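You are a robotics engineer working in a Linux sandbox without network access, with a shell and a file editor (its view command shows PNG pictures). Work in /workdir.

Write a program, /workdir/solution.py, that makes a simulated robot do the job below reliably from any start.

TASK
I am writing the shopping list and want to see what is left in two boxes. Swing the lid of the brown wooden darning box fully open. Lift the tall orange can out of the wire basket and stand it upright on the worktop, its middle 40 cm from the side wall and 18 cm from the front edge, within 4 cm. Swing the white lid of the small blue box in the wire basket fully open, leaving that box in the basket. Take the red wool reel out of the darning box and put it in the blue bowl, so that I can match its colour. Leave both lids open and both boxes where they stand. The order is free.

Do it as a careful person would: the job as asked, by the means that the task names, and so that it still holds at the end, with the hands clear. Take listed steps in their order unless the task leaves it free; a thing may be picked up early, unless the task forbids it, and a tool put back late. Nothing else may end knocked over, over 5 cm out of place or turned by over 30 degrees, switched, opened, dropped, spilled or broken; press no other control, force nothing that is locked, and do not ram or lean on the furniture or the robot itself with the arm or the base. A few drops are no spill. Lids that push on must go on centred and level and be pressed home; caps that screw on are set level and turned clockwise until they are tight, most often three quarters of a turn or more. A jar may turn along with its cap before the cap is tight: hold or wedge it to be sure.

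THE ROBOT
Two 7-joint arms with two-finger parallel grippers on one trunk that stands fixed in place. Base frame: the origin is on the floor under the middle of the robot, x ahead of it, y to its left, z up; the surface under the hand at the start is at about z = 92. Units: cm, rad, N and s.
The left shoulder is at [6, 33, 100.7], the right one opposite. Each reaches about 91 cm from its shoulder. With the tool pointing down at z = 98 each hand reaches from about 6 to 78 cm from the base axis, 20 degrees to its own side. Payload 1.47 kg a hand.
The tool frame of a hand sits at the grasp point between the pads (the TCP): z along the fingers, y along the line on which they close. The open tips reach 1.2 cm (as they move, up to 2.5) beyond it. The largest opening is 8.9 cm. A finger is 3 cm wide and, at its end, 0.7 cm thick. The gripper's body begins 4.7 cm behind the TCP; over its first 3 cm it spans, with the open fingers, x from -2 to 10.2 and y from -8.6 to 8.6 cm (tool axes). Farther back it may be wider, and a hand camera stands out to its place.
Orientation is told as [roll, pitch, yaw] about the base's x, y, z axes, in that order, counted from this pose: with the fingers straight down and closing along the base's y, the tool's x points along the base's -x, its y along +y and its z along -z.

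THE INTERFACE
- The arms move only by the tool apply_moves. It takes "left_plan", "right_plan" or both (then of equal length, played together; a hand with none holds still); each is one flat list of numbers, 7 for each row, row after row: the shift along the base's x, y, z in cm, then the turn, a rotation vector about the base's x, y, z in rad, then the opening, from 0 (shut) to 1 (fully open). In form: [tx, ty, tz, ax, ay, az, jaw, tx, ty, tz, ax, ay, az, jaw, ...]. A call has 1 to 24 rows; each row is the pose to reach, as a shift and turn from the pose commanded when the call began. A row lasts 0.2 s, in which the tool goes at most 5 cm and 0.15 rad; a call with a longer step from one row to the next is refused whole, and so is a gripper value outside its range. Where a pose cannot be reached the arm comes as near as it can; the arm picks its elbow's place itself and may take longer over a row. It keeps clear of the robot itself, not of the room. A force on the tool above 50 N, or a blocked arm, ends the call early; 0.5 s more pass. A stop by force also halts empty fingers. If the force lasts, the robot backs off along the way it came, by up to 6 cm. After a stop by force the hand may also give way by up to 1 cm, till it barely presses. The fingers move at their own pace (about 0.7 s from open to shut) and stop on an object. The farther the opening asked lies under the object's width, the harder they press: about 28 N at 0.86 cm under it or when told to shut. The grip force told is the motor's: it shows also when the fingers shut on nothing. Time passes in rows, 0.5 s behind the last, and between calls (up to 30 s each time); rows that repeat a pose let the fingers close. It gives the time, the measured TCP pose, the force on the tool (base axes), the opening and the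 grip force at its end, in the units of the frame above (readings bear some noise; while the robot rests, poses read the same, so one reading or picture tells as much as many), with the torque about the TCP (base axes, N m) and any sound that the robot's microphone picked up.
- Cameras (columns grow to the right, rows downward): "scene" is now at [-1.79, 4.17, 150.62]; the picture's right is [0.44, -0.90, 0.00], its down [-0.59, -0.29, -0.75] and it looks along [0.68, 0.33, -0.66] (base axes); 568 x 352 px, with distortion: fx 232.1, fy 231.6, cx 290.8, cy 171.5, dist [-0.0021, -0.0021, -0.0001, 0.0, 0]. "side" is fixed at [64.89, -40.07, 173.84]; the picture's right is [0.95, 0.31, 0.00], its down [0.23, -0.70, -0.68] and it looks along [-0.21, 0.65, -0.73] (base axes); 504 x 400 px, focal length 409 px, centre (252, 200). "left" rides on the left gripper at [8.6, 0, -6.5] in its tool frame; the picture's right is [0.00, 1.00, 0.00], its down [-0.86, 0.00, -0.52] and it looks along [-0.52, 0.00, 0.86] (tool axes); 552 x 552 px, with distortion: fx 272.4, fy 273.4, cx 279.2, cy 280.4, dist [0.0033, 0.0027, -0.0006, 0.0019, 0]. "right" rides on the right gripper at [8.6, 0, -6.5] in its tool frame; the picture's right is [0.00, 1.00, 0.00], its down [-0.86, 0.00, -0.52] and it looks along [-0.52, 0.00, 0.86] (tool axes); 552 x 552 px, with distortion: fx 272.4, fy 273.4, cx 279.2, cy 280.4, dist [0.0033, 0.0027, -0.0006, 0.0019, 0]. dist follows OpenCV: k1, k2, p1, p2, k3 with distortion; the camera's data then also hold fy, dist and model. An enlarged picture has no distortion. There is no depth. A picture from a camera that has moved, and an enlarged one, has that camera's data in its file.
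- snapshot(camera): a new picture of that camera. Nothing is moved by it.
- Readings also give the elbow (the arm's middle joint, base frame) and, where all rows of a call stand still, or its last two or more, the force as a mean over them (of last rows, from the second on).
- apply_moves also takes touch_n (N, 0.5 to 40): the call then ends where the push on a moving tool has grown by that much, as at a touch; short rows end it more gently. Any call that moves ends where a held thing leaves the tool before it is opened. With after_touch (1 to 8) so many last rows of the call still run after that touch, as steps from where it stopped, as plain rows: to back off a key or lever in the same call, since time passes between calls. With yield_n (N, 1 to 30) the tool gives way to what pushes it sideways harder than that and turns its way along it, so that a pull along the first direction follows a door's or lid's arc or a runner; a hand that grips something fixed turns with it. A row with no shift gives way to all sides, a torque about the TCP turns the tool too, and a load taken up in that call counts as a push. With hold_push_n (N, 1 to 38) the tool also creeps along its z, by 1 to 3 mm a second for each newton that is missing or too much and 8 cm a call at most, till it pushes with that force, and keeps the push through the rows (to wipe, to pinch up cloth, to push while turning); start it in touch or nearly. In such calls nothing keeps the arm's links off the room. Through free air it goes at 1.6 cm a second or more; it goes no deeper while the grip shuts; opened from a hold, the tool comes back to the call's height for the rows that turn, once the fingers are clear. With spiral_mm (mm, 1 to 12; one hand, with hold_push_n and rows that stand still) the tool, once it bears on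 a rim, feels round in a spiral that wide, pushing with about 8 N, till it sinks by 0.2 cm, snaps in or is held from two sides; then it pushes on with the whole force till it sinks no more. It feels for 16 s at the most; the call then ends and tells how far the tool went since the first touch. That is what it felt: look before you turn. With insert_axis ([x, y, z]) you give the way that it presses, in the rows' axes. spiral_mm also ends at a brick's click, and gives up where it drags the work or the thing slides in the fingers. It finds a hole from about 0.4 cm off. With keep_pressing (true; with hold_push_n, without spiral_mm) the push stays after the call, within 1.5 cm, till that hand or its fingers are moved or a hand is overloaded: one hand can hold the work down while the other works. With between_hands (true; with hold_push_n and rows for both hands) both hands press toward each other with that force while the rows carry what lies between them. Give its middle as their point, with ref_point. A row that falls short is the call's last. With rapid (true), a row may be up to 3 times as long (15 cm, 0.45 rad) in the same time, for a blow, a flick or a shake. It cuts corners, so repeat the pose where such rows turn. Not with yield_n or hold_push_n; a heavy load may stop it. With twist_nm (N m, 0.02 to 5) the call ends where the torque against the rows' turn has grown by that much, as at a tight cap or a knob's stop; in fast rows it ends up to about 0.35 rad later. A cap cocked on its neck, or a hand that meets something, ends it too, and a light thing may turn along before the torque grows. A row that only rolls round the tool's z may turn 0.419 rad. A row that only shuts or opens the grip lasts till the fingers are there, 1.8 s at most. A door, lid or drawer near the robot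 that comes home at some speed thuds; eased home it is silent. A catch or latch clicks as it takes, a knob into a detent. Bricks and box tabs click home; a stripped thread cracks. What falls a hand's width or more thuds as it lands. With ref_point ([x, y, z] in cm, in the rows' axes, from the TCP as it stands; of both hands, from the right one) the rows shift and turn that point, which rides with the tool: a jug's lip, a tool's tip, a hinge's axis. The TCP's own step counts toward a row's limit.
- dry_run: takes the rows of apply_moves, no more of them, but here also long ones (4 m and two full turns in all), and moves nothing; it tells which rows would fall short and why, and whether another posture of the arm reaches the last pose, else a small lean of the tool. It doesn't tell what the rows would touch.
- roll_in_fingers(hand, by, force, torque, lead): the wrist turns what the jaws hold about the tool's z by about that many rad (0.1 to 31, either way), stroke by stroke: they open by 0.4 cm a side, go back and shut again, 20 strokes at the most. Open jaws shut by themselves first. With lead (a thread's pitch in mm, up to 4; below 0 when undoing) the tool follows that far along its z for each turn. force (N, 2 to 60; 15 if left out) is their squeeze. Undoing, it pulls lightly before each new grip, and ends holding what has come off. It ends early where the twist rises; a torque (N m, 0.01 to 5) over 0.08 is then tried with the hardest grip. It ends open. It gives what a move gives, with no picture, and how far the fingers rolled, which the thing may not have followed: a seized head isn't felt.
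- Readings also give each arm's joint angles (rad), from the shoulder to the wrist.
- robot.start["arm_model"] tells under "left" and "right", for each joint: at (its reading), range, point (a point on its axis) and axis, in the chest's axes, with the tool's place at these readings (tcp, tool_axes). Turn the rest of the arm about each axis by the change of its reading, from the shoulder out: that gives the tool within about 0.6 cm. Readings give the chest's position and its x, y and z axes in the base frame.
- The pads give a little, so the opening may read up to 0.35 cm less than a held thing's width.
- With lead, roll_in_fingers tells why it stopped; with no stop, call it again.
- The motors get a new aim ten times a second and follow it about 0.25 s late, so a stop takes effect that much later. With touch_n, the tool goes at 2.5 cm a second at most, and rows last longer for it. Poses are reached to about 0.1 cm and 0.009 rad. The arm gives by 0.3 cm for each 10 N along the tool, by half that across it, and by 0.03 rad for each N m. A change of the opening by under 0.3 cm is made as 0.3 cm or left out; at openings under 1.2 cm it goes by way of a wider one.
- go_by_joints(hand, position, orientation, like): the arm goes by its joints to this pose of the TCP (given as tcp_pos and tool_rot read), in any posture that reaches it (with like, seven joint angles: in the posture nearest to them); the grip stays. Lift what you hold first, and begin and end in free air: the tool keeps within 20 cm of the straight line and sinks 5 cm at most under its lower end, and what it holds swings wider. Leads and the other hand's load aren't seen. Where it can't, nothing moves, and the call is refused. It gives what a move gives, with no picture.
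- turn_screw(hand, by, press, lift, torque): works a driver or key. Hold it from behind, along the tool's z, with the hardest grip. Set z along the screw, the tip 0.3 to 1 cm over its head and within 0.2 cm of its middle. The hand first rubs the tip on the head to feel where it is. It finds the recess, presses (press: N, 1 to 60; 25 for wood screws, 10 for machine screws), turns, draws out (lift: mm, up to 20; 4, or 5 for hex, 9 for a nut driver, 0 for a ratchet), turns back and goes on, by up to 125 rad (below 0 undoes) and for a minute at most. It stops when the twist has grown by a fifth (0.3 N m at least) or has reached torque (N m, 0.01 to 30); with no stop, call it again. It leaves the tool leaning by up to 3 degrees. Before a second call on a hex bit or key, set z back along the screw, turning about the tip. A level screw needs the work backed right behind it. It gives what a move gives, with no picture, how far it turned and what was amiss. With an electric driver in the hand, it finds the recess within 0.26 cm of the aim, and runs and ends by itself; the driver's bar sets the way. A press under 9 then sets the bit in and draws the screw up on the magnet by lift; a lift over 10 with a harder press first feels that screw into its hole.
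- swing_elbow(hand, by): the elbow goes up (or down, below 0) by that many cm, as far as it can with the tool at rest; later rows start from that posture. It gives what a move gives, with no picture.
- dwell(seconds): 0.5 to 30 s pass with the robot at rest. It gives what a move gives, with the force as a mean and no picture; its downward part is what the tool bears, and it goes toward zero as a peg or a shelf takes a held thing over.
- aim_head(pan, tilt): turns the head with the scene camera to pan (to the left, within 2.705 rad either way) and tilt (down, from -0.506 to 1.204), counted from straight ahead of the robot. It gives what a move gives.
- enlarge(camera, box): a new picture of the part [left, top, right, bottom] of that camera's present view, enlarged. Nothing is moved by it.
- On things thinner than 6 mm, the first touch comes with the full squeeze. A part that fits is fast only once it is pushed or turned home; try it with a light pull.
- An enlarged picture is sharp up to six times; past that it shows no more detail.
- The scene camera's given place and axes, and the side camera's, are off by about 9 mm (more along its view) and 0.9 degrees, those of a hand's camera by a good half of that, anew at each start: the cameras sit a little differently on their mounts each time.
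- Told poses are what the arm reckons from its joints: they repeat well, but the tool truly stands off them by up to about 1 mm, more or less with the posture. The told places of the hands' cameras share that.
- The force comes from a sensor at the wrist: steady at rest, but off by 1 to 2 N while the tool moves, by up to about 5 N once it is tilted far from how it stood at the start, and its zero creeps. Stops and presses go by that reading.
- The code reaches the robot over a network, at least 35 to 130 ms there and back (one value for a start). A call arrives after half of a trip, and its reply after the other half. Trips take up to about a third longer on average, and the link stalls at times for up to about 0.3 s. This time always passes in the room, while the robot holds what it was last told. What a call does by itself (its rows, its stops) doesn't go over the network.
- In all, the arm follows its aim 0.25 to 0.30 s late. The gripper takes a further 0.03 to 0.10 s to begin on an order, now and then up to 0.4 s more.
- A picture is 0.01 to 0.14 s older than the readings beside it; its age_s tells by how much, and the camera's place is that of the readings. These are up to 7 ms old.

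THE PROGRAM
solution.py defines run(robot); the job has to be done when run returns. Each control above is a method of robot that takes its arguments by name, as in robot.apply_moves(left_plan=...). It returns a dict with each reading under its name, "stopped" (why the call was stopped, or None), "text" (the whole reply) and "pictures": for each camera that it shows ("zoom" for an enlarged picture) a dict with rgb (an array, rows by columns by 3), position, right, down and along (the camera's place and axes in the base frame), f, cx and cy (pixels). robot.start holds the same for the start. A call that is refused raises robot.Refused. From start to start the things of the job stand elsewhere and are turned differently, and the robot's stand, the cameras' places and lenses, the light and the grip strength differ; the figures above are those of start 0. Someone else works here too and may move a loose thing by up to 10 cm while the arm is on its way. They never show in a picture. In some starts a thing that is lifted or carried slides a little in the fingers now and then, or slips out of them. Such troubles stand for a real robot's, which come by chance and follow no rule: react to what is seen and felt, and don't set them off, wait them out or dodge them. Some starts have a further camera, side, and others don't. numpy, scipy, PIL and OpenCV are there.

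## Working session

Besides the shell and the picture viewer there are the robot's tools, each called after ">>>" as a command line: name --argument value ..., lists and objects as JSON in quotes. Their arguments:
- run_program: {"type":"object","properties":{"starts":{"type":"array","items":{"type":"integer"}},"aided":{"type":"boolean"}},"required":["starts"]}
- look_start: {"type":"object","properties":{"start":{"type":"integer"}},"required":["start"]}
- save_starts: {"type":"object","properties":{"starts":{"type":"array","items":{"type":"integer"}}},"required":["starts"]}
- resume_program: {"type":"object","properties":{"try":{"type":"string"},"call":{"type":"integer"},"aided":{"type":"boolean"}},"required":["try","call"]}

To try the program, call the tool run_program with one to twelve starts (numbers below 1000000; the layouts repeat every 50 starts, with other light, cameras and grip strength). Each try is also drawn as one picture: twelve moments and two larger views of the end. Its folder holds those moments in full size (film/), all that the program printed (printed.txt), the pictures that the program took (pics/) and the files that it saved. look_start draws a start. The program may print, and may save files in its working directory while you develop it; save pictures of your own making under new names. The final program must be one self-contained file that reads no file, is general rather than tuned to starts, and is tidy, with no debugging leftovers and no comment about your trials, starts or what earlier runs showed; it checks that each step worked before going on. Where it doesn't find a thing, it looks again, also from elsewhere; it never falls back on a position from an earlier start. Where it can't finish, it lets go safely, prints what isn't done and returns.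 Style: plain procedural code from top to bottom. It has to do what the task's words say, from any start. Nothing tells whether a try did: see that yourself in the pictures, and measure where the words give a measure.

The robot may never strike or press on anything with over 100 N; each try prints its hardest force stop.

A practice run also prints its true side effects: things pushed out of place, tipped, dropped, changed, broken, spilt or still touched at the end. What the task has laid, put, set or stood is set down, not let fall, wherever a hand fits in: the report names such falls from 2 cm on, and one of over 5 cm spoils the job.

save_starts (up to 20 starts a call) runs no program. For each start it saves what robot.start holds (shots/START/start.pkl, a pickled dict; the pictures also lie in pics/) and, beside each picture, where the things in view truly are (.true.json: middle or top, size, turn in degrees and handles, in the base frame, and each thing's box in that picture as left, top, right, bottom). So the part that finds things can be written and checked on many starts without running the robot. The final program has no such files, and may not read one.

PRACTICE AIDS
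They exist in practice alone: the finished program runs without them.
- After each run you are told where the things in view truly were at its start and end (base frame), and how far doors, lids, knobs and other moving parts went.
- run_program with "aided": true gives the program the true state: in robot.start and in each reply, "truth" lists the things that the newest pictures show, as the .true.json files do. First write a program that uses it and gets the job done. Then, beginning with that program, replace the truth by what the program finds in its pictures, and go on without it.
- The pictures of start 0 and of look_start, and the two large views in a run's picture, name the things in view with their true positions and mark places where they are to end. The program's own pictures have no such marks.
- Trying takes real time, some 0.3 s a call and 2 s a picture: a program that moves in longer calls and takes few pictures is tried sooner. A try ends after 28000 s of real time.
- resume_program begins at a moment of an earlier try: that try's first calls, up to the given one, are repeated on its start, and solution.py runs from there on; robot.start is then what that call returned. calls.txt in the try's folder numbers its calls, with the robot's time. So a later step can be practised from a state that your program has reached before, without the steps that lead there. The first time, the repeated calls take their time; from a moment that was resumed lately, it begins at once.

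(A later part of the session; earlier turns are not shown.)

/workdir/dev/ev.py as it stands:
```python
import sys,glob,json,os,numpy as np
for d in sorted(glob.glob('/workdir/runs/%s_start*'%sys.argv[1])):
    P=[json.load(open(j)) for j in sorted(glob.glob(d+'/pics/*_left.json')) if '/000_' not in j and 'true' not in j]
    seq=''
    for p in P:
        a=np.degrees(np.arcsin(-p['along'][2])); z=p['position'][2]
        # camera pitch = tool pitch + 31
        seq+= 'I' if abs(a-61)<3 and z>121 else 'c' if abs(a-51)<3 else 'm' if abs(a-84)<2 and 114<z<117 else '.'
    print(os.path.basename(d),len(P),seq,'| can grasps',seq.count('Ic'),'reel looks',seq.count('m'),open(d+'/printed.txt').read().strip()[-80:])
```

>>> run_program --starts '[120,121,122,123,124,125,126,127,128,129,131,132]'

```text
start 120: the program ran to its end; ended at 164 s after 137 calls; force stops 0; side effects: none; picture: runs/026_start120/film.png
truly, at the start (base frame, cm): darning box lid middle [35.9, 3.0, 99.4], turned to -0.0 degrees (shut 0.0, open 105.0); deodorant can middle [63.9, 47.1, 102.5], turned -40.0 degrees; corner worktop top [45.0, 15.0, 92.0], turned -90.0 degrees; cotton bud box lid middle [56.4, 53.9, 99.9], turned to 24.3 degrees (shut 0.0, open 110.0); wool bowl top [50.3, 23.0, 92.5], turned -90.0 degrees; darning box middle [36.3, 3.0, 95.5], turned -90.0 degrees
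truly, at the end (base frame, cm): darning box lid middle [46.3, 2.9, 106.7], turned to 105.0 degrees (shut 0.0, open 105.0); deodorant can middle [39.9, 24.5, 102.1], turned -28.0 degrees; corner worktop top [45.0, 15.0, 92.0], turned -90.0 degrees; cotton bud box lid middle [62.9, 54.1, 101.6], turned to 110.0 degrees (shut 0.0, open 110.0); darning wool reel middle [50.3, 23.0, 93.3], turned -103.0 degrees; wool bowl top [50.3, 23.0, 92.5], turned -90.0 degrees; deodorant can button middle [39.9, 24.5, 113.0], slid to -0.0 (shut 0.0, open 0.3); darning box middle [36.5, 3.0, 95.5], turned -90.0 degrees; darning wool reel middle [33.4, 5.6, 93.3], turned 58.0 degrees; darning wool reel middle [33.3, 0.2, 93.3], turned -19.0 degrees; darning wool reel middle [39.6, 5.5, 93.3], turned -122.0 degrees; darning wool reel middle [39.7, 0.3, 93.3], turned -14.0 degrees; darning wool reel middle [33.2, 11.4, 93.3], turned -123.0 degrees; darning wool reel middle [39.7, 11.3, 93.3], turned -41.0 degrees; darning wool reel middle [39.6, -5.5, 93.3], turned -140.0 degrees; wool bowl middle [50.3, 23.0, 94.0], turned -90.0 degrees
truly, parts that move: darning box lid turns from 0 (shut) to 105 (open) degrees: -0 at the start, -0 to 105 on the way, 105 at the end; cotton bud box lid turns from 0 (shut) to 110 (open) degrees: 24.3 at the start, 24.3 to 110 on the way, 110 at the end; deodorant can button slides from 0 (shut) to 3 (open) mm: -0 at the start, -0 to -0 on the way, -0 at the end; air freshener can button slides from 0 (shut) to 3 (open) mm: -0 at the start, -0 to -0 on the way, -0 at the end; hand soap bottle pump slides from 0 (shut) to 13 (open) mm: -0 at the start, -0 to -0 on the way, -0 at the end
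Done.

start 121: the program ran to its end; ended at 172 s after 137 calls; force stops 0; side effects: none; picture: runs/026_start121/film.png
truly, at the start (base frame, cm): darning box lid middle [46.2, 8.0, 99.4], turned to -0.0 degrees (shut 0.0, open 105.0); deodorant can middle [74.2, 52.1, 102.5], turned -40.0 degrees; corner worktop top [55.0, 20.0, 92.0], turned -90.0 degrees; cotton bud box lid middle [66.7, 58.9, 99.9], turned to 24.3 degrees (shut 0.0, open 110.0); wool bowl top [60.6, 28.0, 92.5], turned -90.0 degrees; darning box middle [46.6, 8.0, 95.5], turned -90.0 degrees
truly, at the end (base frame, cm): darning box lid middle [56.5, 7.9, 106.7], turned to 105.0 degrees (shut 0.0, open 105.0); deodorant can middle [49.7, 29.8, 102.1], turned -28.0 degrees; corner worktop top [55.0, 20.0, 92.0], turned -90.0 degrees; cotton bud box lid middle [73.3, 59.0, 101.6], turned to 110.0 degrees (shut 0.0, open 110.0); darning wool reel middle [60.5, 27.9, 93.3], turned -104.0 degrees; wool bowl top [60.6, 28.0, 92.5], turned -90.0 degrees; deodorant can button middle [49.7, 29.8, 113.0], slid to -0.0 (shut 0.0, open 0.3); darning box middle [46.8, 8.0, 95.5], turned -90.0 degrees; darning wool reel middle [43.6, 10.6, 93.3], turned 58.0 degrees; darning wool reel middle [43.6, 5.1, 93.3], turned -19.0 degrees; darning wool reel middle [49.9, 10.5, 93.3], turned -122.0 degrees; darning wool reel middle [50.0, 5.3, 93.3], turned -14.0 degrees; darning wool reel middle [43.5, 16.3, 93.3], turned -123.0 degrees; darning wool reel middle [50.0, 16.3, 93.3], turned -41.0 degrees; darning wool reel middle [49.9, -0.5, 93.3], turned -140.0 degrees; wool bowl middle [60.6, 28.0, 94.0], turned -90.0 degrees
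truly, parts that move: darning box lid turns from 0 (shut) to 105 (open) degrees: -0 at the start, -0 to 105 on the way, 105 at the end; cotton bud box lid turns from 0 (shut) to 110 (open) degrees: 24.3 at the start, 24.3 to 110 on the way, 110 at the end; deodorant can button slides from 0 (shut) to 3 (open) mm: -0 at the start, -0 to -0 on the way, -0 at the end; hand soap bottle pump slides from 0 (shut) to 13 (open) mm: -0 at the start, -0 to -0 on the way, -0 at the end; air freshener can button slides from 0 (shut) to 3 (open) mm: -0 at the start, -0 to -0 on the way, -0 at the end
Done.

start 122: the program ran to its end; ended at 167 s after 141 calls; force stops 0; side effects: none; picture: runs/026_start122/film.png
truly, at the start (base frame, cm): darning box lid middle [45.5, 8.0, 99.4], turned to -0.0 degrees (shut 0.0, open 105.0); deodorant can middle [73.5, 52.1, 102.5], turned -40.0 degrees; corner worktop top [50.0, 20.0, 92.0], turned -90.0 degrees; cotton bud box lid middle [66.0, 58.9, 99.9], turned to 24.3 degrees (shut 0.0, open 110.0); wool bowl top [59.9, 28.0, 92.5], turned -90.0 degrees; darning box middle [45.9, 8.0, 95.5], turned -90.0 degrees
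truly, at the end (base frame, cm): darning box lid middle [55.8, 7.9, 106.7], turned to 105.0 degrees (shut 0.0, open 105.0); deodorant can middle [44.8, 29.6, 102.1], turned -19.0 degrees; corner worktop top [50.0, 20.0, 92.0], turned -90.0 degrees; cotton bud box lid middle [72.5, 59.0, 101.6], turned to 110.0 degrees (shut 0.0, open 110.0); darning wool reel middle [59.9, 28.2, 93.3], turned -103.0 degrees; wool bowl top [59.9, 28.0, 92.5], turned -90.0 degrees; deodorant can button middle [44.8, 29.6, 113.0], slid to -0.0 (shut 0.0, open 0.3); darning box middle [46.0, 8.0, 95.5], turned -90.0 degrees; darning wool reel middle [42.9, 10.6, 93.3], turned 58.0 degrees; darning wool reel middle [42.9, 5.1, 93.3], turned -19.0 degrees; darning wool reel middle [49.2, 10.5, 93.3], turned -122.0 degrees; darning wool reel middle [49.3, 5.3, 93.3], turned -14.0 degrees; darning wool reel middle [42.7, 16.3, 93.3], turned -123.0 degrees; darning wool reel middle [49.2, 16.3, 93.3], turned -41.0 degrees; darning wool reel middle [49.2, -0.5, 93.3], turned -140.0 degrees; wool bowl middle [59.9, 28.0, 94.0], turned -90.0 degrees
truly, parts that move: darning box lid turns from 0 (shut) to 105 (open) degrees: -0 at the start, -0 to 105 on the way, 105 at the end; cotton bud box lid turns from 0 (shut) to 110 (open) degrees: 24.3 at the start, 24.3 to 110 on the way, 110 at the end; deodorant can button slides from 0 (shut) to 3 (open) mm: -0 at the start, -0 to -0 on the way, -0 at the end; air freshener can button slides from 0 (shut) to 3 (open) mm: -0 at the start, -0 to -0 on the way, -0 at the end; hand soap bottle pump slides from 0 (shut) to 13 (open) mm: -0 at the start, -0 to -0 on the way, -0 at the end
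Done.

start 123: the program ran to its end; ended at 186 s after 146 calls; force stops 0; side effects: none; picture: runs/026_start123/film.png
truly, at the start (base frame, cm): darning box lid middle [46.0, 8.0, 99.4], turned to -0.0 degrees (shut 0.0, open 105.0); deodorant can middle [74.0, 52.1, 102.5], turned -40.0 degrees; corner worktop top [55.0, 20.0, 92.0], turned -90.0 degrees; cotton bud box lid middle [66.5, 58.9, 99.9], turned to 24.3 degrees (shut 0.0, open 110.0); wool bowl top [60.4, 28.0, 92.5], turned -90.0 degrees; darning box middle [46.4, 8.0, 95.5], turned -90.0 degrees
truly, at the end (base frame, cm): darning box lid middle [56.4, 7.9, 106.7], turned to 105.0 degrees (shut 0.0, open 105.0); deodorant can middle [49.7, 29.8, 102.1], turned -22.0 degrees; corner worktop top [55.0, 20.0, 92.0], turned -90.0 degrees; cotton bud box lid middle [73.0, 59.0, 101.6], turned to 110.0 degrees (shut 0.0, open 110.0); darning wool reel middle [60.5, 28.1, 93.3], turned -107.0 degrees; wool bowl top [60.4, 28.0, 92.5], turned -90.0 degrees; deodorant can button middle [49.7, 29.8, 113.0], slid to -0.0 (shut 0.0, open 0.3); darning box middle [46.6, 8.0, 95.5], turned -90.0 degrees; darning wool reel middle [43.5, 10.6, 93.3], turned 58.0 degrees; darning wool reel middle [43.4, 5.1, 93.3], turned -19.0 degrees; darning wool reel middle [49.7, 10.5, 93.3], turned -122.0 degrees; darning wool reel middle [49.8, 5.3, 93.3], turned -14.0 degrees; darning wool reel middle [43.3, 16.4, 93.3], turned -123.0 degrees; darning wool reel middle [49.8, 16.3, 93.3], turned -41.0 degrees; darning wool reel middle [49.7, -0.5, 93.3], turned -140.0 degrees; wool bowl middle [60.4, 28.0, 94.0], turned -90.0 degrees
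truly, parts that move: darning box lid turns from 0 (shut) to 105 (open) degrees: -0 at the start, -0 to 105 on the way, 105 at the end; cotton bud box lid turns from 0 (shut) to 110 (open) degrees: 24.3 at the start, 24.3 to 110 on the way, 110 at the end; deodorant can button slides from 0 (shut) to 3 (open) mm: -0 at the start, -0 to -0 on the way, -0 at the end; air freshener can button slides from 0 (shut) to 3 (open) mm: -0 at the start, -0 to -0 on the way, -0 at the end; hand soap bottle pump slides from 0 (shut) to 13 (open) mm: -0 at the start, -0 to -0 on the way, -0 at the end
Done.

start 124: the program ran to its end; ended at 172 s after 142 calls; force stops 0; side effects: none; picture: runs/026_start124/film.png
truly, at the start (base frame, cm): darning box lid middle [56.6, 1.1, 99.4], turned to -0.0 degrees (shut 0.0, open 105.0); deodorant can middle [84.6, 45.2, 102.5], turned -40.0 degrees; corner worktop top [55.0, 20.0, 92.0], turned -90.0 degrees; cotton bud box lid middle [77.1, 52.0, 99.9], turned to 24.3 degrees (shut 0.0, open 110.0); wool bowl top [71.0, 21.1, 92.5], turned -90.0 degrees; darning box middle [57.0, 1.1, 95.5], turned -90.0 degrees
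truly, at the end (base frame, cm): darning box lid middle [67.1, 1.0, 106.7], turned to 105.0 degrees (shut 0.0, open 105.0); deodorant can middle [49.9, 29.2, 102.1], turned -29.0 degrees; corner worktop top [55.0, 20.0, 92.0], turned -90.0 degrees; cotton bud box lid middle [83.5, 52.1, 101.6], turned to 110.0 degrees (shut 0.0, open 110.0); darning wool reel middle [70.9, 21.1, 93.3], turned -104.0 degrees; wool bowl top [71.0, 21.1, 92.5], turned -90.0 degrees; deodorant can button middle [49.9, 29.2, 113.0], slid to -0.0 (shut 0.0, open 0.3); darning box middle [57.3, 1.1, 95.5], turned -90.0 degrees; darning wool reel middle [54.2, 3.7, 93.3], turned 58.0 degrees; darning wool reel middle [54.1, -1.7, 93.3], turned -19.0 degrees; darning wool reel middle [60.5, 3.7, 93.3], turned -122.0 degrees; darning wool reel middle [60.5, -1.5, 93.3], turned -14.0 degrees; darning wool reel middle [54.0, 9.5, 93.3], turned -123.0 degrees; darning wool reel middle [60.6, 9.4, 93.3], turned -41.0 degrees; darning wool reel middle [60.4, -7.4, 93.3], turned -140.0 degrees; hand soap bottle pump middle [90.2, 2.3, 108.4], slid to -0.0 (shut 0.0, open 1.3)
truly, parts that move: darning box lid turns from 0 (shut) to 105 (open) degrees: -0 at the start, -0 to 105 on the way, 105 at the end; cotton bud box lid turns from 0 (shut) to 110 (open) degrees: 24.3 at the start, 24.3 to 110 on the way, 110 at the end; deodorant can button slides from 0 (shut) to 3 (open) mm: -0 at the start, -0 to -0 on the way, -0 at the end; hand soap bottle pump slides from 0 (shut) to 13 (open) mm: -0 at the start, -0 to -0 on the way, -0 at the end; tap lever turns from 0 (shut) to 28 (open) degrees: -0 at the start, -0 to -0 on the way, -0 at the end; air freshener can button slides from 0 (shut) to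 3 (open) mm: -0 at the start, -0 to -0 on the way, -0 at the end
Done.

start 125: the program ran to its end; ended at 172 s after 143 calls; force stops 0; side effects: none; picture: runs/026_start125/film.png
truly, at the start (base frame, cm): darning box lid middle [42.7, 3.0, 99.4], turned to -0.0 degrees (shut 0.0, open 105.0); deodorant can middle [70.7, 47.1, 102.5], turned -40.0 degrees; corner worktop top [45.0, 15.0, 92.0], turned -90.0 degrees; cotton bud box lid middle [63.2, 53.9, 99.9], turned to 24.3 degrees (shut 0.0, open 110.0); wool bowl top [57.1, 23.0, 92.5], turned -90.0 degrees; darning box middle [43.1, 3.0, 95.5], turned -90.0 degrees; wool bowl middle [57.1, 23.0, 94.0], turned -90.0 degrees
truly, at the end (base frame, cm): darning box lid middle [53.0, 3.0, 106.7], turned to 105.0 degrees (shut 0.0, open 105.0); deodorant can middle [39.7, 24.7, 102.1], turned -26.0 degrees; corner worktop top [45.0, 15.0, 92.0], turned -90.0 degrees; cotton bud box lid middle [69.8, 54.1, 101.6], turned to 110.0 degrees (shut 0.0, open 110.0); darning wool reel middle [57.1, 23.3, 93.3], turned -103.0 degrees; wool bowl top [57.1, 23.0, 92.5], turned -90.0 degrees; deodorant can button middle [39.7, 24.7, 113.0], slid to -0.0 (shut 0.0, open 0.3); darning box middle [43.2, 3.0, 95.5], turned -90.0 degrees; darning wool reel middle [40.1, 5.6, 93.3], turned 58.0 degrees; darning wool reel middle [40.1, 0.1, 93.3], turned -19.0 degrees; darning wool reel middle [46.4, 5.6, 93.3], turned -122.0 degrees; darning wool reel middle [46.5, 0.4, 93.3], turned -14.0 degrees; darning wool reel middle [39.9, 11.3, 93.3], turned -123.0 degrees; darning wool reel middle [46.4, 11.3, 93.3], turned -41.0 degrees; darning wool reel middle [46.4, -5.5, 93.3], turned -140.0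 degrees; wool bowl middle [57.1, 23.0, 94.0], turned -90.0 degrees
truly, parts that move: darning box lid turns from 0 (shut) to 105 (open) degrees: -0 at the start, -0 to 105 on the way, 105 at the end; cotton bud box lid turns from 0 (shut) to 110 (open) degrees: 24.3 at the start, 24.3 to 110 on the way, 110 at the end; deodorant can button slides from 0 (shut) to 3 (open) mm: -0 at the start, -0 to -0 on the way, -0 at the end; air freshener can button slides from 0 (shut) to 3 (open) mm: -0 at the start, -0 to -0 on the way, -0 at the end; hand soap bottle pump slides from 0 (shut) to 13 (open) mm: -0 at the start, -0 to -0 on the way, -0 at the end
Done.

start 126: the program ran to its end; ended at 185 s after 148 calls; force stops 0; side effects: none; picture: runs/026_start126/film.png
truly, at the start (base frame, cm): darning box lid middle [37.7, 8.0, 99.4], turned to -0.0 degrees (shut 0.0, open 105.0); deodorant can middle [65.7, 52.1, 102.5], turned -40.0 degrees; corner worktop top [45.0, 20.0, 92.0], turned -90.0 degrees; cotton bud box lid middle [58.2, 58.9, 99.9], turned to 24.3 degrees (shut 0.0, open 110.0); wool bowl top [52.1, 28.0, 92.5], turned -90.0 degrees; darning box middle [38.1, 8.0, 95.5], turned -90.0 degrees
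truly, at the end (base frame, cm): darning box lid middle [48.0, 7.9, 106.7], turned to 105.0 degrees (shut 0.0, open 105.0); deodorant can middle [39.8, 30.1, 102.1], turned -28.0 degrees; corner worktop top [45.0, 20.0, 92.0], turned -90.0 degrees; cotton bud box lid middle [64.7, 59.0, 101.6], turned to 110.0 degrees (shut 0.0, open 110.0); darning wool reel middle [52.1, 28.2, 93.3], turned -104.0 degrees; wool bowl top [52.1, 28.0, 92.5], turned -90.0 degrees; deodorant can button middle [39.8, 30.1, 113.0], slid to -0.0 (shut 0.0, open 0.3); darning box middle [38.3, 8.0, 95.5], turned -90.0 degrees; darning wool reel middle [35.1, 10.6, 93.3], turned 58.0 degrees; darning wool reel middle [35.1, 5.2, 93.3], turned -19.0 degrees; darning wool reel middle [41.4, 10.6, 93.3], turned -122.0 degrees; darning wool reel middle [41.5, 5.4, 93.3], turned -14.0 degrees; darning wool reel middle [35.0, 16.4, 93.3], turned -123.0 degrees; darning wool reel middle [41.5, 16.3, 93.3], turned -41.0 degrees; darning wool reel middle [41.4, -0.5, 93.3], turned -140.0 degrees; wool bowl middle [52.1, 28.0, 94.0], turned -90.0 degrees
truly, parts that move: darning box lid turns from 0 (shut) to 105 (open) degrees: -0 at the start, -0 to 105 on the way, 105 at the end; cotton bud box lid turns from 0 (shut) to 110 (open) degrees: 24.3 at the start, 24.3 to 110 on the way, 110 at the end; deodorant can button slides from 0 (shut) to 3 (open) mm: -0 at the start, -0 to -0 on the way, -0 at the end; air freshener can button slides from 0 (shut) to 3 (open) mm: -0 at the start, -0 to -0 on the way, -0 at the end; hand soap bottle pump slides from 0 (shut) to 13 (open) mm: -0 at the start, -0 to -0 on the way, -0 at the end
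Done.

start 127: the program ran to its end; ended at 214 s after 165 calls; force stops 0; side effects: none; picture: runs/026_start127/film.png
truly, at the start (base frame, cm): darning box lid middle [51.6, 6.7, 99.4], turned to -0.0 degrees (shut 0.0, open 105.0); deodorant can middle [79.6, 50.8, 102.5], turned -40.0 degrees; corner worktop top [50.0, 25.0, 92.0], turned -90.0 degrees; cotton bud box lid middle [72.1, 57.6, 99.9], turned to 24.3 degrees (shut 0.0, open 110.0); wool bowl top [66.0, 26.7, 92.5], turned -90.0 degrees; darning box middle [52.0, 6.7, 95.5], turned -90.0 degrees
truly, at the end (base frame, cm): darning box lid middle [62.0, 6.7, 106.7], turned to 105.0 degrees (shut 0.0, open 105.0); deodorant can middle [44.9, 34.1, 102.1], turned -20.0 degrees; corner worktop top [50.0, 25.0, 92.0], turned -90.0 degrees; cotton bud box lid middle [78.6, 57.7, 101.6], turned to 110.0 degrees (shut 0.0, open 110.0); darning wool reel middle [66.0, 26.7, 93.3], turned -103.0 degrees; wool bowl top [66.0, 26.7, 92.5], turned -90.0 degrees; deodorant can button middle [44.9, 34.1, 113.0], slid to -0.0 (shut 0.0, open 0.3); darning box middle [52.2, 6.7, 95.5], turned -90.0 degrees; darning wool reel middle [49.1, 9.2, 93.3], turned 58.0 degrees; darning wool reel middle [49.0, 4.0, 93.3], turned -19.0 degrees; darning wool reel middle [55.4, 9.2, 93.3], turned -122.0 degrees; darning wool reel middle [55.4, 4.0, 93.3], turned -14.0 degrees; darning wool reel middle [48.9, 15.0, 93.3], turned -123.0 degrees; darning wool reel middle [55.4, 15.0, 93.3], turned -41.0 degrees; darning wool reel middle [55.3, -1.8, 93.3], turned -140.0 degrees; hand soap bottle pump middle [85.2, 7.3, 108.4], slid to -0.0 (shut 0.0, open 1.3)
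truly, parts that move: darning box lid turns from 0 (shut) to 105 (open) degrees: -0 at the start, -0 to 105 on the way, 105 at the end; cotton bud box lid turns from 0 (shut) to 110 (open) degrees: 24.3 at the start, 24.3 to 110 on the way, 110 at the end; deodorant can button slides from 0 (shut) to 3 (open) mm: -0 at the start, -0 to -0 on the way, -0 at the end; hand soap bottle pump slides from 0 (shut) to 13 (open) mm: -0 at the start, -0 to -0 on the way, -0 at the end; tap lever turns from 0 (shut) to 28 (open) degrees: -0 at the start, -0 to -0 on the way, -0 at the end; air freshener can button slides from 0 (shut) to 3 (open) mm: -0 at the start, -0 to -0 on the way, -0 at the end
Done.

start 128: the program ran to its end; ended at 180 s after 144 calls; force stops 0; side effects: none; picture: runs/026_start128/film.png
truly, at the start (base frame, cm): darning box lid middle [56.6, 3.3, 99.4], turned to -0.0 degrees (shut 0.0, open 105.0); deodorant can middle [84.6, 47.4, 102.5], turned -40.0 degrees; corner worktop top [55.0, 20.0, 92.0], turned -90.0 degrees; cotton bud box lid middle [77.1, 54.2, 99.9], turned to 24.3 degrees (shut 0.0, open 110.0); wool bowl top [71.0, 23.3, 92.5], turned -90.0 degrees; darning box middle [57.0, 3.3, 95.5], turned -90.0 degrees
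truly, at the end (base frame, cm): darning box lid middle [67.0, 3.2, 106.7], turned to 105.0 degrees (shut 0.0, open 105.0); deodorant can middle [49.7, 29.7, 102.1], turned -28.0 degrees; corner worktop top [55.0, 20.0, 92.0], turned -90.0 degrees; cotton bud box lid middle [83.7, 54.3, 101.6], turned to 110.0 degrees (shut 0.0, open 110.0); darning wool reel middle [71.0, 23.4, 93.3], turned -104.0 degrees; wool bowl top [71.0, 23.3, 92.5], turned -90.0 degrees; deodorant can button middle [49.7, 29.7, 113.0], slid to -0.0 (shut 0.0, open 0.3); darning box middle [57.2, 3.3, 95.5], turned -90.0 degrees; darning wool reel middle [54.1, 5.9, 93.3], turned 58.0 degrees; darning wool reel middle [54.1, 0.5, 93.3], turned -19.0 degrees; darning wool reel middle [60.4, 5.8, 93.3], turned -122.0 degrees; darning wool reel middle [60.5, 0.6, 93.3], turned -14.0 degrees; darning wool reel middle [54.0, 11.7, 93.3], turned -123.0 degrees; darning wool reel middle [60.5, 11.6, 93.3], turned -41.0 degrees; darning wool reel middle [60.3, -5.2, 93.3], turned -140.0 degrees; hand soap bottle pump middle [90.2, 2.3, 108.4], slid to -0.0 (shut 0.0, open 1.3)
truly, parts that move: darning box lid turns from 0 (shut) to 105 (open) degrees: -0 at the start, -0 to 105 on the way, 105 at the end; cotton bud box lid turns from 0 (shut) to 110 (open) degrees: 24.3 at the start, 24.3 to 110 on the way, 110 at the end; deodorant can button slides from 0 (shut) to 3 (open) mm: -0 at the start, -0 to -0 on the way, -0 at the end; hand soap bottle pump slides from 0 (shut) to 13 (open) mm: -0 at the start, -0 to -0 on the way, -0 at the end; air freshener can button slides from 0 (shut) to 3 (open) mm: -0 at the start, -0 to -0 on the way, -0 at the end
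Done.

start 129: the program ran to its end; ended at 171 s after 143 calls; force stops 0; side effects: none; picture: runs/026_start129/film.png
truly, at the start (base frame, cm): darning box lid middle [47.5, 13.0, 99.4], turned to -0.0 degrees (shut 0.0, open 105.0); deodorant can middle [75.5, 57.1, 102.5], turned -40.0 degrees; corner worktop top [50.0, 25.0, 92.0], turned -90.0 degrees; cotton bud box lid middle [68.0, 63.9, 99.9], turned to 24.3 degrees (shut 0.0, open 110.0); wool bowl top [61.9, 33.0, 92.5], turned -90.0 degrees; darning box middle [47.9, 13.0, 95.5], turned -90.0 degrees
truly, at the end (base frame, cm): darning box lid middle [57.8, 12.9, 106.7], turned to 105.0 degrees (shut 0.0, open 105.0); deodorant can middle [44.8, 34.7, 102.1], turned -28.0 degrees; corner worktop top [50.0, 25.0, 92.0], turned -90.0 degrees; cotton bud box lid middle [74.5, 64.1, 101.6], turned to 110.0 degrees (shut 0.0, open 110.0); darning wool reel middle [61.9, 33.1, 93.3], turned -103.0 degrees; wool bowl top [61.9, 33.0, 92.5], turned -90.0 degrees; deodorant can button middle [44.8, 34.7, 113.0], slid to -0.0 (shut 0.0, open 0.3); darning box middle [48.1, 13.0, 95.5], turned -90.0 degrees; darning wool reel middle [44.9, 15.6, 93.3], turned 58.0 degrees; darning wool reel middle [44.9, 10.2, 93.3], turned -19.0 degrees; darning wool reel middle [51.2, 15.6, 93.3], turned -122.0 degrees; darning wool reel middle [51.3, 10.4, 93.3], turned -14.0 degrees; darning wool reel middle [44.8, 21.4, 93.3], turned -123.0 degrees; darning wool reel middle [51.3, 21.3, 93.3], turned -41.0 degrees; darning wool reel middle [51.2, 4.5, 93.3], turned -140.0 degrees; wool bowl middle [61.9, 33.0, 94.0], turned -90.0 degrees
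truly, parts that move: darning box lid turns from 0 (shut) to 105 (open) degrees: -0 at the start, -0 to 105 on the way, 105 at the end; cotton bud box lid turns from 0 (shut) to 110 (open) degrees: 24.3 at the start, 24.3 to 110 on the way, 110 at the end; deodorant can button slides from 0 (shut) to 3 (open) mm: -0 at the start, -0 to -0 on the way, -0 at the end; hand soap bottle pump slides from 0 (shut) to 13 (open) mm: -0 at the start, -0 to -0 on the way, -0 at the end; air freshener can button slides from 0 (shut) to 3 (open) mm: -0 at the start, -0 to -0 on the way, -0 at the end
Done.

start 131: the program ran to its end; ended at 205 s after 148 calls; force stops 0; side effects: none; picture: runs/026_start131/film.png
truly, at the start (base frame, cm): darning box lid middle [43.6, 8.0, 99.4], turned to -0.0 degrees (shut 0.0, open 105.0); deodorant can middle [71.6, 52.1, 102.5], turned -40.0 degrees; corner worktop top [50.0, 20.0, 92.0], turned -90.0 degrees; cotton bud box lid middle [64.1, 58.9, 99.9], turned to 24.3 degrees (shut 0.0, open 110.0); wool bowl top [58.0, 28.0, 92.5], turned -90.0 degrees; darning box middle [44.0, 8.0, 95.5], turned -90.0 degrees
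truly, at the end (base frame, cm): darning box lid middle [53.9, 7.9, 106.7], turned to 105.0 degrees (shut 0.0, open 105.0); deodorant can middle [44.8, 29.9, 102.1], turned -23.0 degrees; corner worktop top [50.0, 20.0, 92.0], turned -90.0 degrees; cotton bud box lid middle [70.6, 59.0, 101.6], turned to 110.0 degrees (shut 0.0, open 110.0); darning wool reel middle [57.9, 28.7, 93.3], turned -103.0 degrees; wool bowl top [58.0, 28.0, 92.5], turned -90.0 degrees; deodorant can button middle [44.8, 29.9, 113.0], slid to -0.0 (shut 0.0, open 0.3); darning box middle [44.2, 8.0, 95.5], turned -90.0 degrees; darning wool reel middle [41.0, 10.6, 93.3], turned 58.0 degrees; darning wool reel middle [41.0, 5.2, 93.3], turned -19.0 degrees; darning wool reel middle [47.3, 10.5, 93.3], turned -122.0 degrees; darning wool reel middle [47.4, 5.4, 93.3], turned -14.0 degrees; darning wool reel middle [40.9, 16.4, 93.3], turned -123.0 degrees; darning wool reel middle [47.4, 16.3, 93.3], turned -41.0 degrees; darning wool reel middle [47.2, -0.5, 93.3], turned -140.0 degrees; wool bowl middle [58.0, 28.0, 94.0], turned -90.0 degrees
truly, parts that move: darning box lid turns from 0 (shut) to 105 (open) degrees: -0 at the start, -0 to 105 on the way, 105 at the end; cotton bud box lid turns from 0 (shut) to 110 (open) degrees: 24.3 at the start, 24.3 to 110 on the way, 110 at the end; deodorant can button slides from 0 (shut) to 3 (open) mm: -0 at the start, -0 to -0 on the way, -0 at the end; air freshener can button slides from 0 (shut) to 3 (open) mm: -0 at the start, -0 to -0 on the way, -0 at the end; hand soap bottle pump slides from 0 (shut) to 13 (open) mm: -0 at the start, -0 to -0 on the way, -0 at the end
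Done.

start 132: the program ran to its end; ended at 189 s after 148 calls; force stops 0; side effects: none; picture: runs/026_start132/film.png
truly, at the start (base frame, cm): darning box lid middle [51.6, 3.0, 99.4], turned to -0.0 degrees (shut 0.0, open 105.0); deodorant can middle [79.6, 47.1, 102.5], turned -40.0 degrees; corner worktop top [50.0, 25.0, 92.0], turned -90.0 degrees; cotton bud box lid middle [72.1, 53.9, 99.9], turned to 24.3 degrees (shut 0.0, open 110.0); wool bowl top [66.0, 23.0, 92.5], turned -90.0 degrees; darning box middle [52.0, 3.0, 95.5], turned -90.0 degrees
truly, at the end (base frame, cm): darning box lid middle [61.9, 2.9, 106.7], turned to 105.0 degrees (shut 0.0, open 105.0); deodorant can middle [45.0, 34.5, 102.1], turned -28.0 degrees; corner worktop top [50.0, 25.0, 92.0], turned -90.0 degrees; cotton bud box lid middle [78.6, 54.0, 101.6], turned to 110.0 degrees (shut 0.0, open 110.0); darning wool reel middle [66.1, 23.4, 93.3], turned -104.0 degrees; wool bowl top [66.0, 23.0, 92.5], turned -90.0 degrees; darning box middle [52.2, 3.0, 95.5], turned -90.0 degrees; darning wool reel middle [49.0, 5.6, 93.3], turned 58.0 degrees; darning wool reel middle [48.9, 0.4, 93.3], turned -18.0 degrees; darning wool reel middle [55.3, 5.5, 93.3], turned -122.0 degrees; darning wool reel middle [55.4, 0.4, 93.3], turned -14.0 degrees; darning wool reel middle [48.9, 11.4, 93.3], turned -123.0 degrees; deodorant can button middle [45.0, 34.5, 113.0], slid to -0.0 (shut 0.0, open 0.3); darning wool reel middle [55.4, 11.3, 93.3], turned -41.0 degrees; darning wool reel middle [55.2, -5.5, 93.3], turned -140.0 degrees; hand soap bottle pump middle [85.2, 7.3, 108.4], slid to -0.0 (shut 0.0, open 1.3)
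truly, parts that move: darning box lid turns from 0 (shut) to 105 (open) degrees: -0 at the start, -0 to 105 on the way, 105 at the end; cotton bud box lid turns from 0 (shut) to 110 (open) degrees: 24.3 at the start, 24.3 to 110 on the way, 110 at the end; deodorant can button slides from 0 (shut) to 3 (open) mm: -0 at the start, -0 to -0 on the way, -0 at the end; hand soap bottle pump slides from 0 (shut) to 13 (open) mm: -0 at the start, -0 to -0 on the way, -0 at the end; tap lever turns from 0 (shut) to 28 (open) degrees: -0 at the start, -0 to -0 on the way, -0 at the end; tap spout turns from 0 (shut) to -70 (open) degrees: 0 at the start, 0 to 0 on the way, 0 at the end; air freshener can button slides from 0 (shut) to 3 (open) mm: -0 at the start, -0 to -0 on the way, -0 at the end
Done.
```

```bash
cd /workdir; python dev/ev.py 026
```

```text
026_start120 43 I........mm....IcccccccccccccccccccccccI... | can grasps 1 reel looks 2 Done.
026_start121 43 I........mm....IcccccccccccccccccccccccI... | can grasps 1 reel looks 2 Done.
026_start122 45 I........mm....IcccccccccccccccccccccccccI... | can grasps 1 reel looks 2 Done.
026_start123 44 I........mmm....IcccccccccccccccccccccccI... | can grasps 1 reel looks 3 Done.
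026_start124 45 I........mm....IcccccccccccccccccccccccccI... | can grasps 1 reel looks 2 Done.
026_start125 46 I........mm....IccccccccccccccccccccccccccI... | can grasps 1 reel looks 2 Done.
026_start126 45 I........mmm....IccccccccccccccccccccccccI... | can grasps 1 reel looks 3 Done.
026_start127 50 I........mmm....IccccccccccccccccccccIccccccccI... | can grasps 2 reel looks 3 Done.
026_start128 46 I........mm....IccccccccccccccccccccccccccI... | can grasps 1 reel looks 2 Done.
026_start129 46 I........mm....IccccccccccccccccccccccccccI... | can grasps 1 reel looks 2 Done.
026_start131 45 I........mmm....IccccccccccccccccccccccccI... | can grasps 1 reel looks 3 Done.
026_start132 45 I........mmm.....IcccccccccccccccccccccccI... | can grasps 1 reel looks 3 Done.
```

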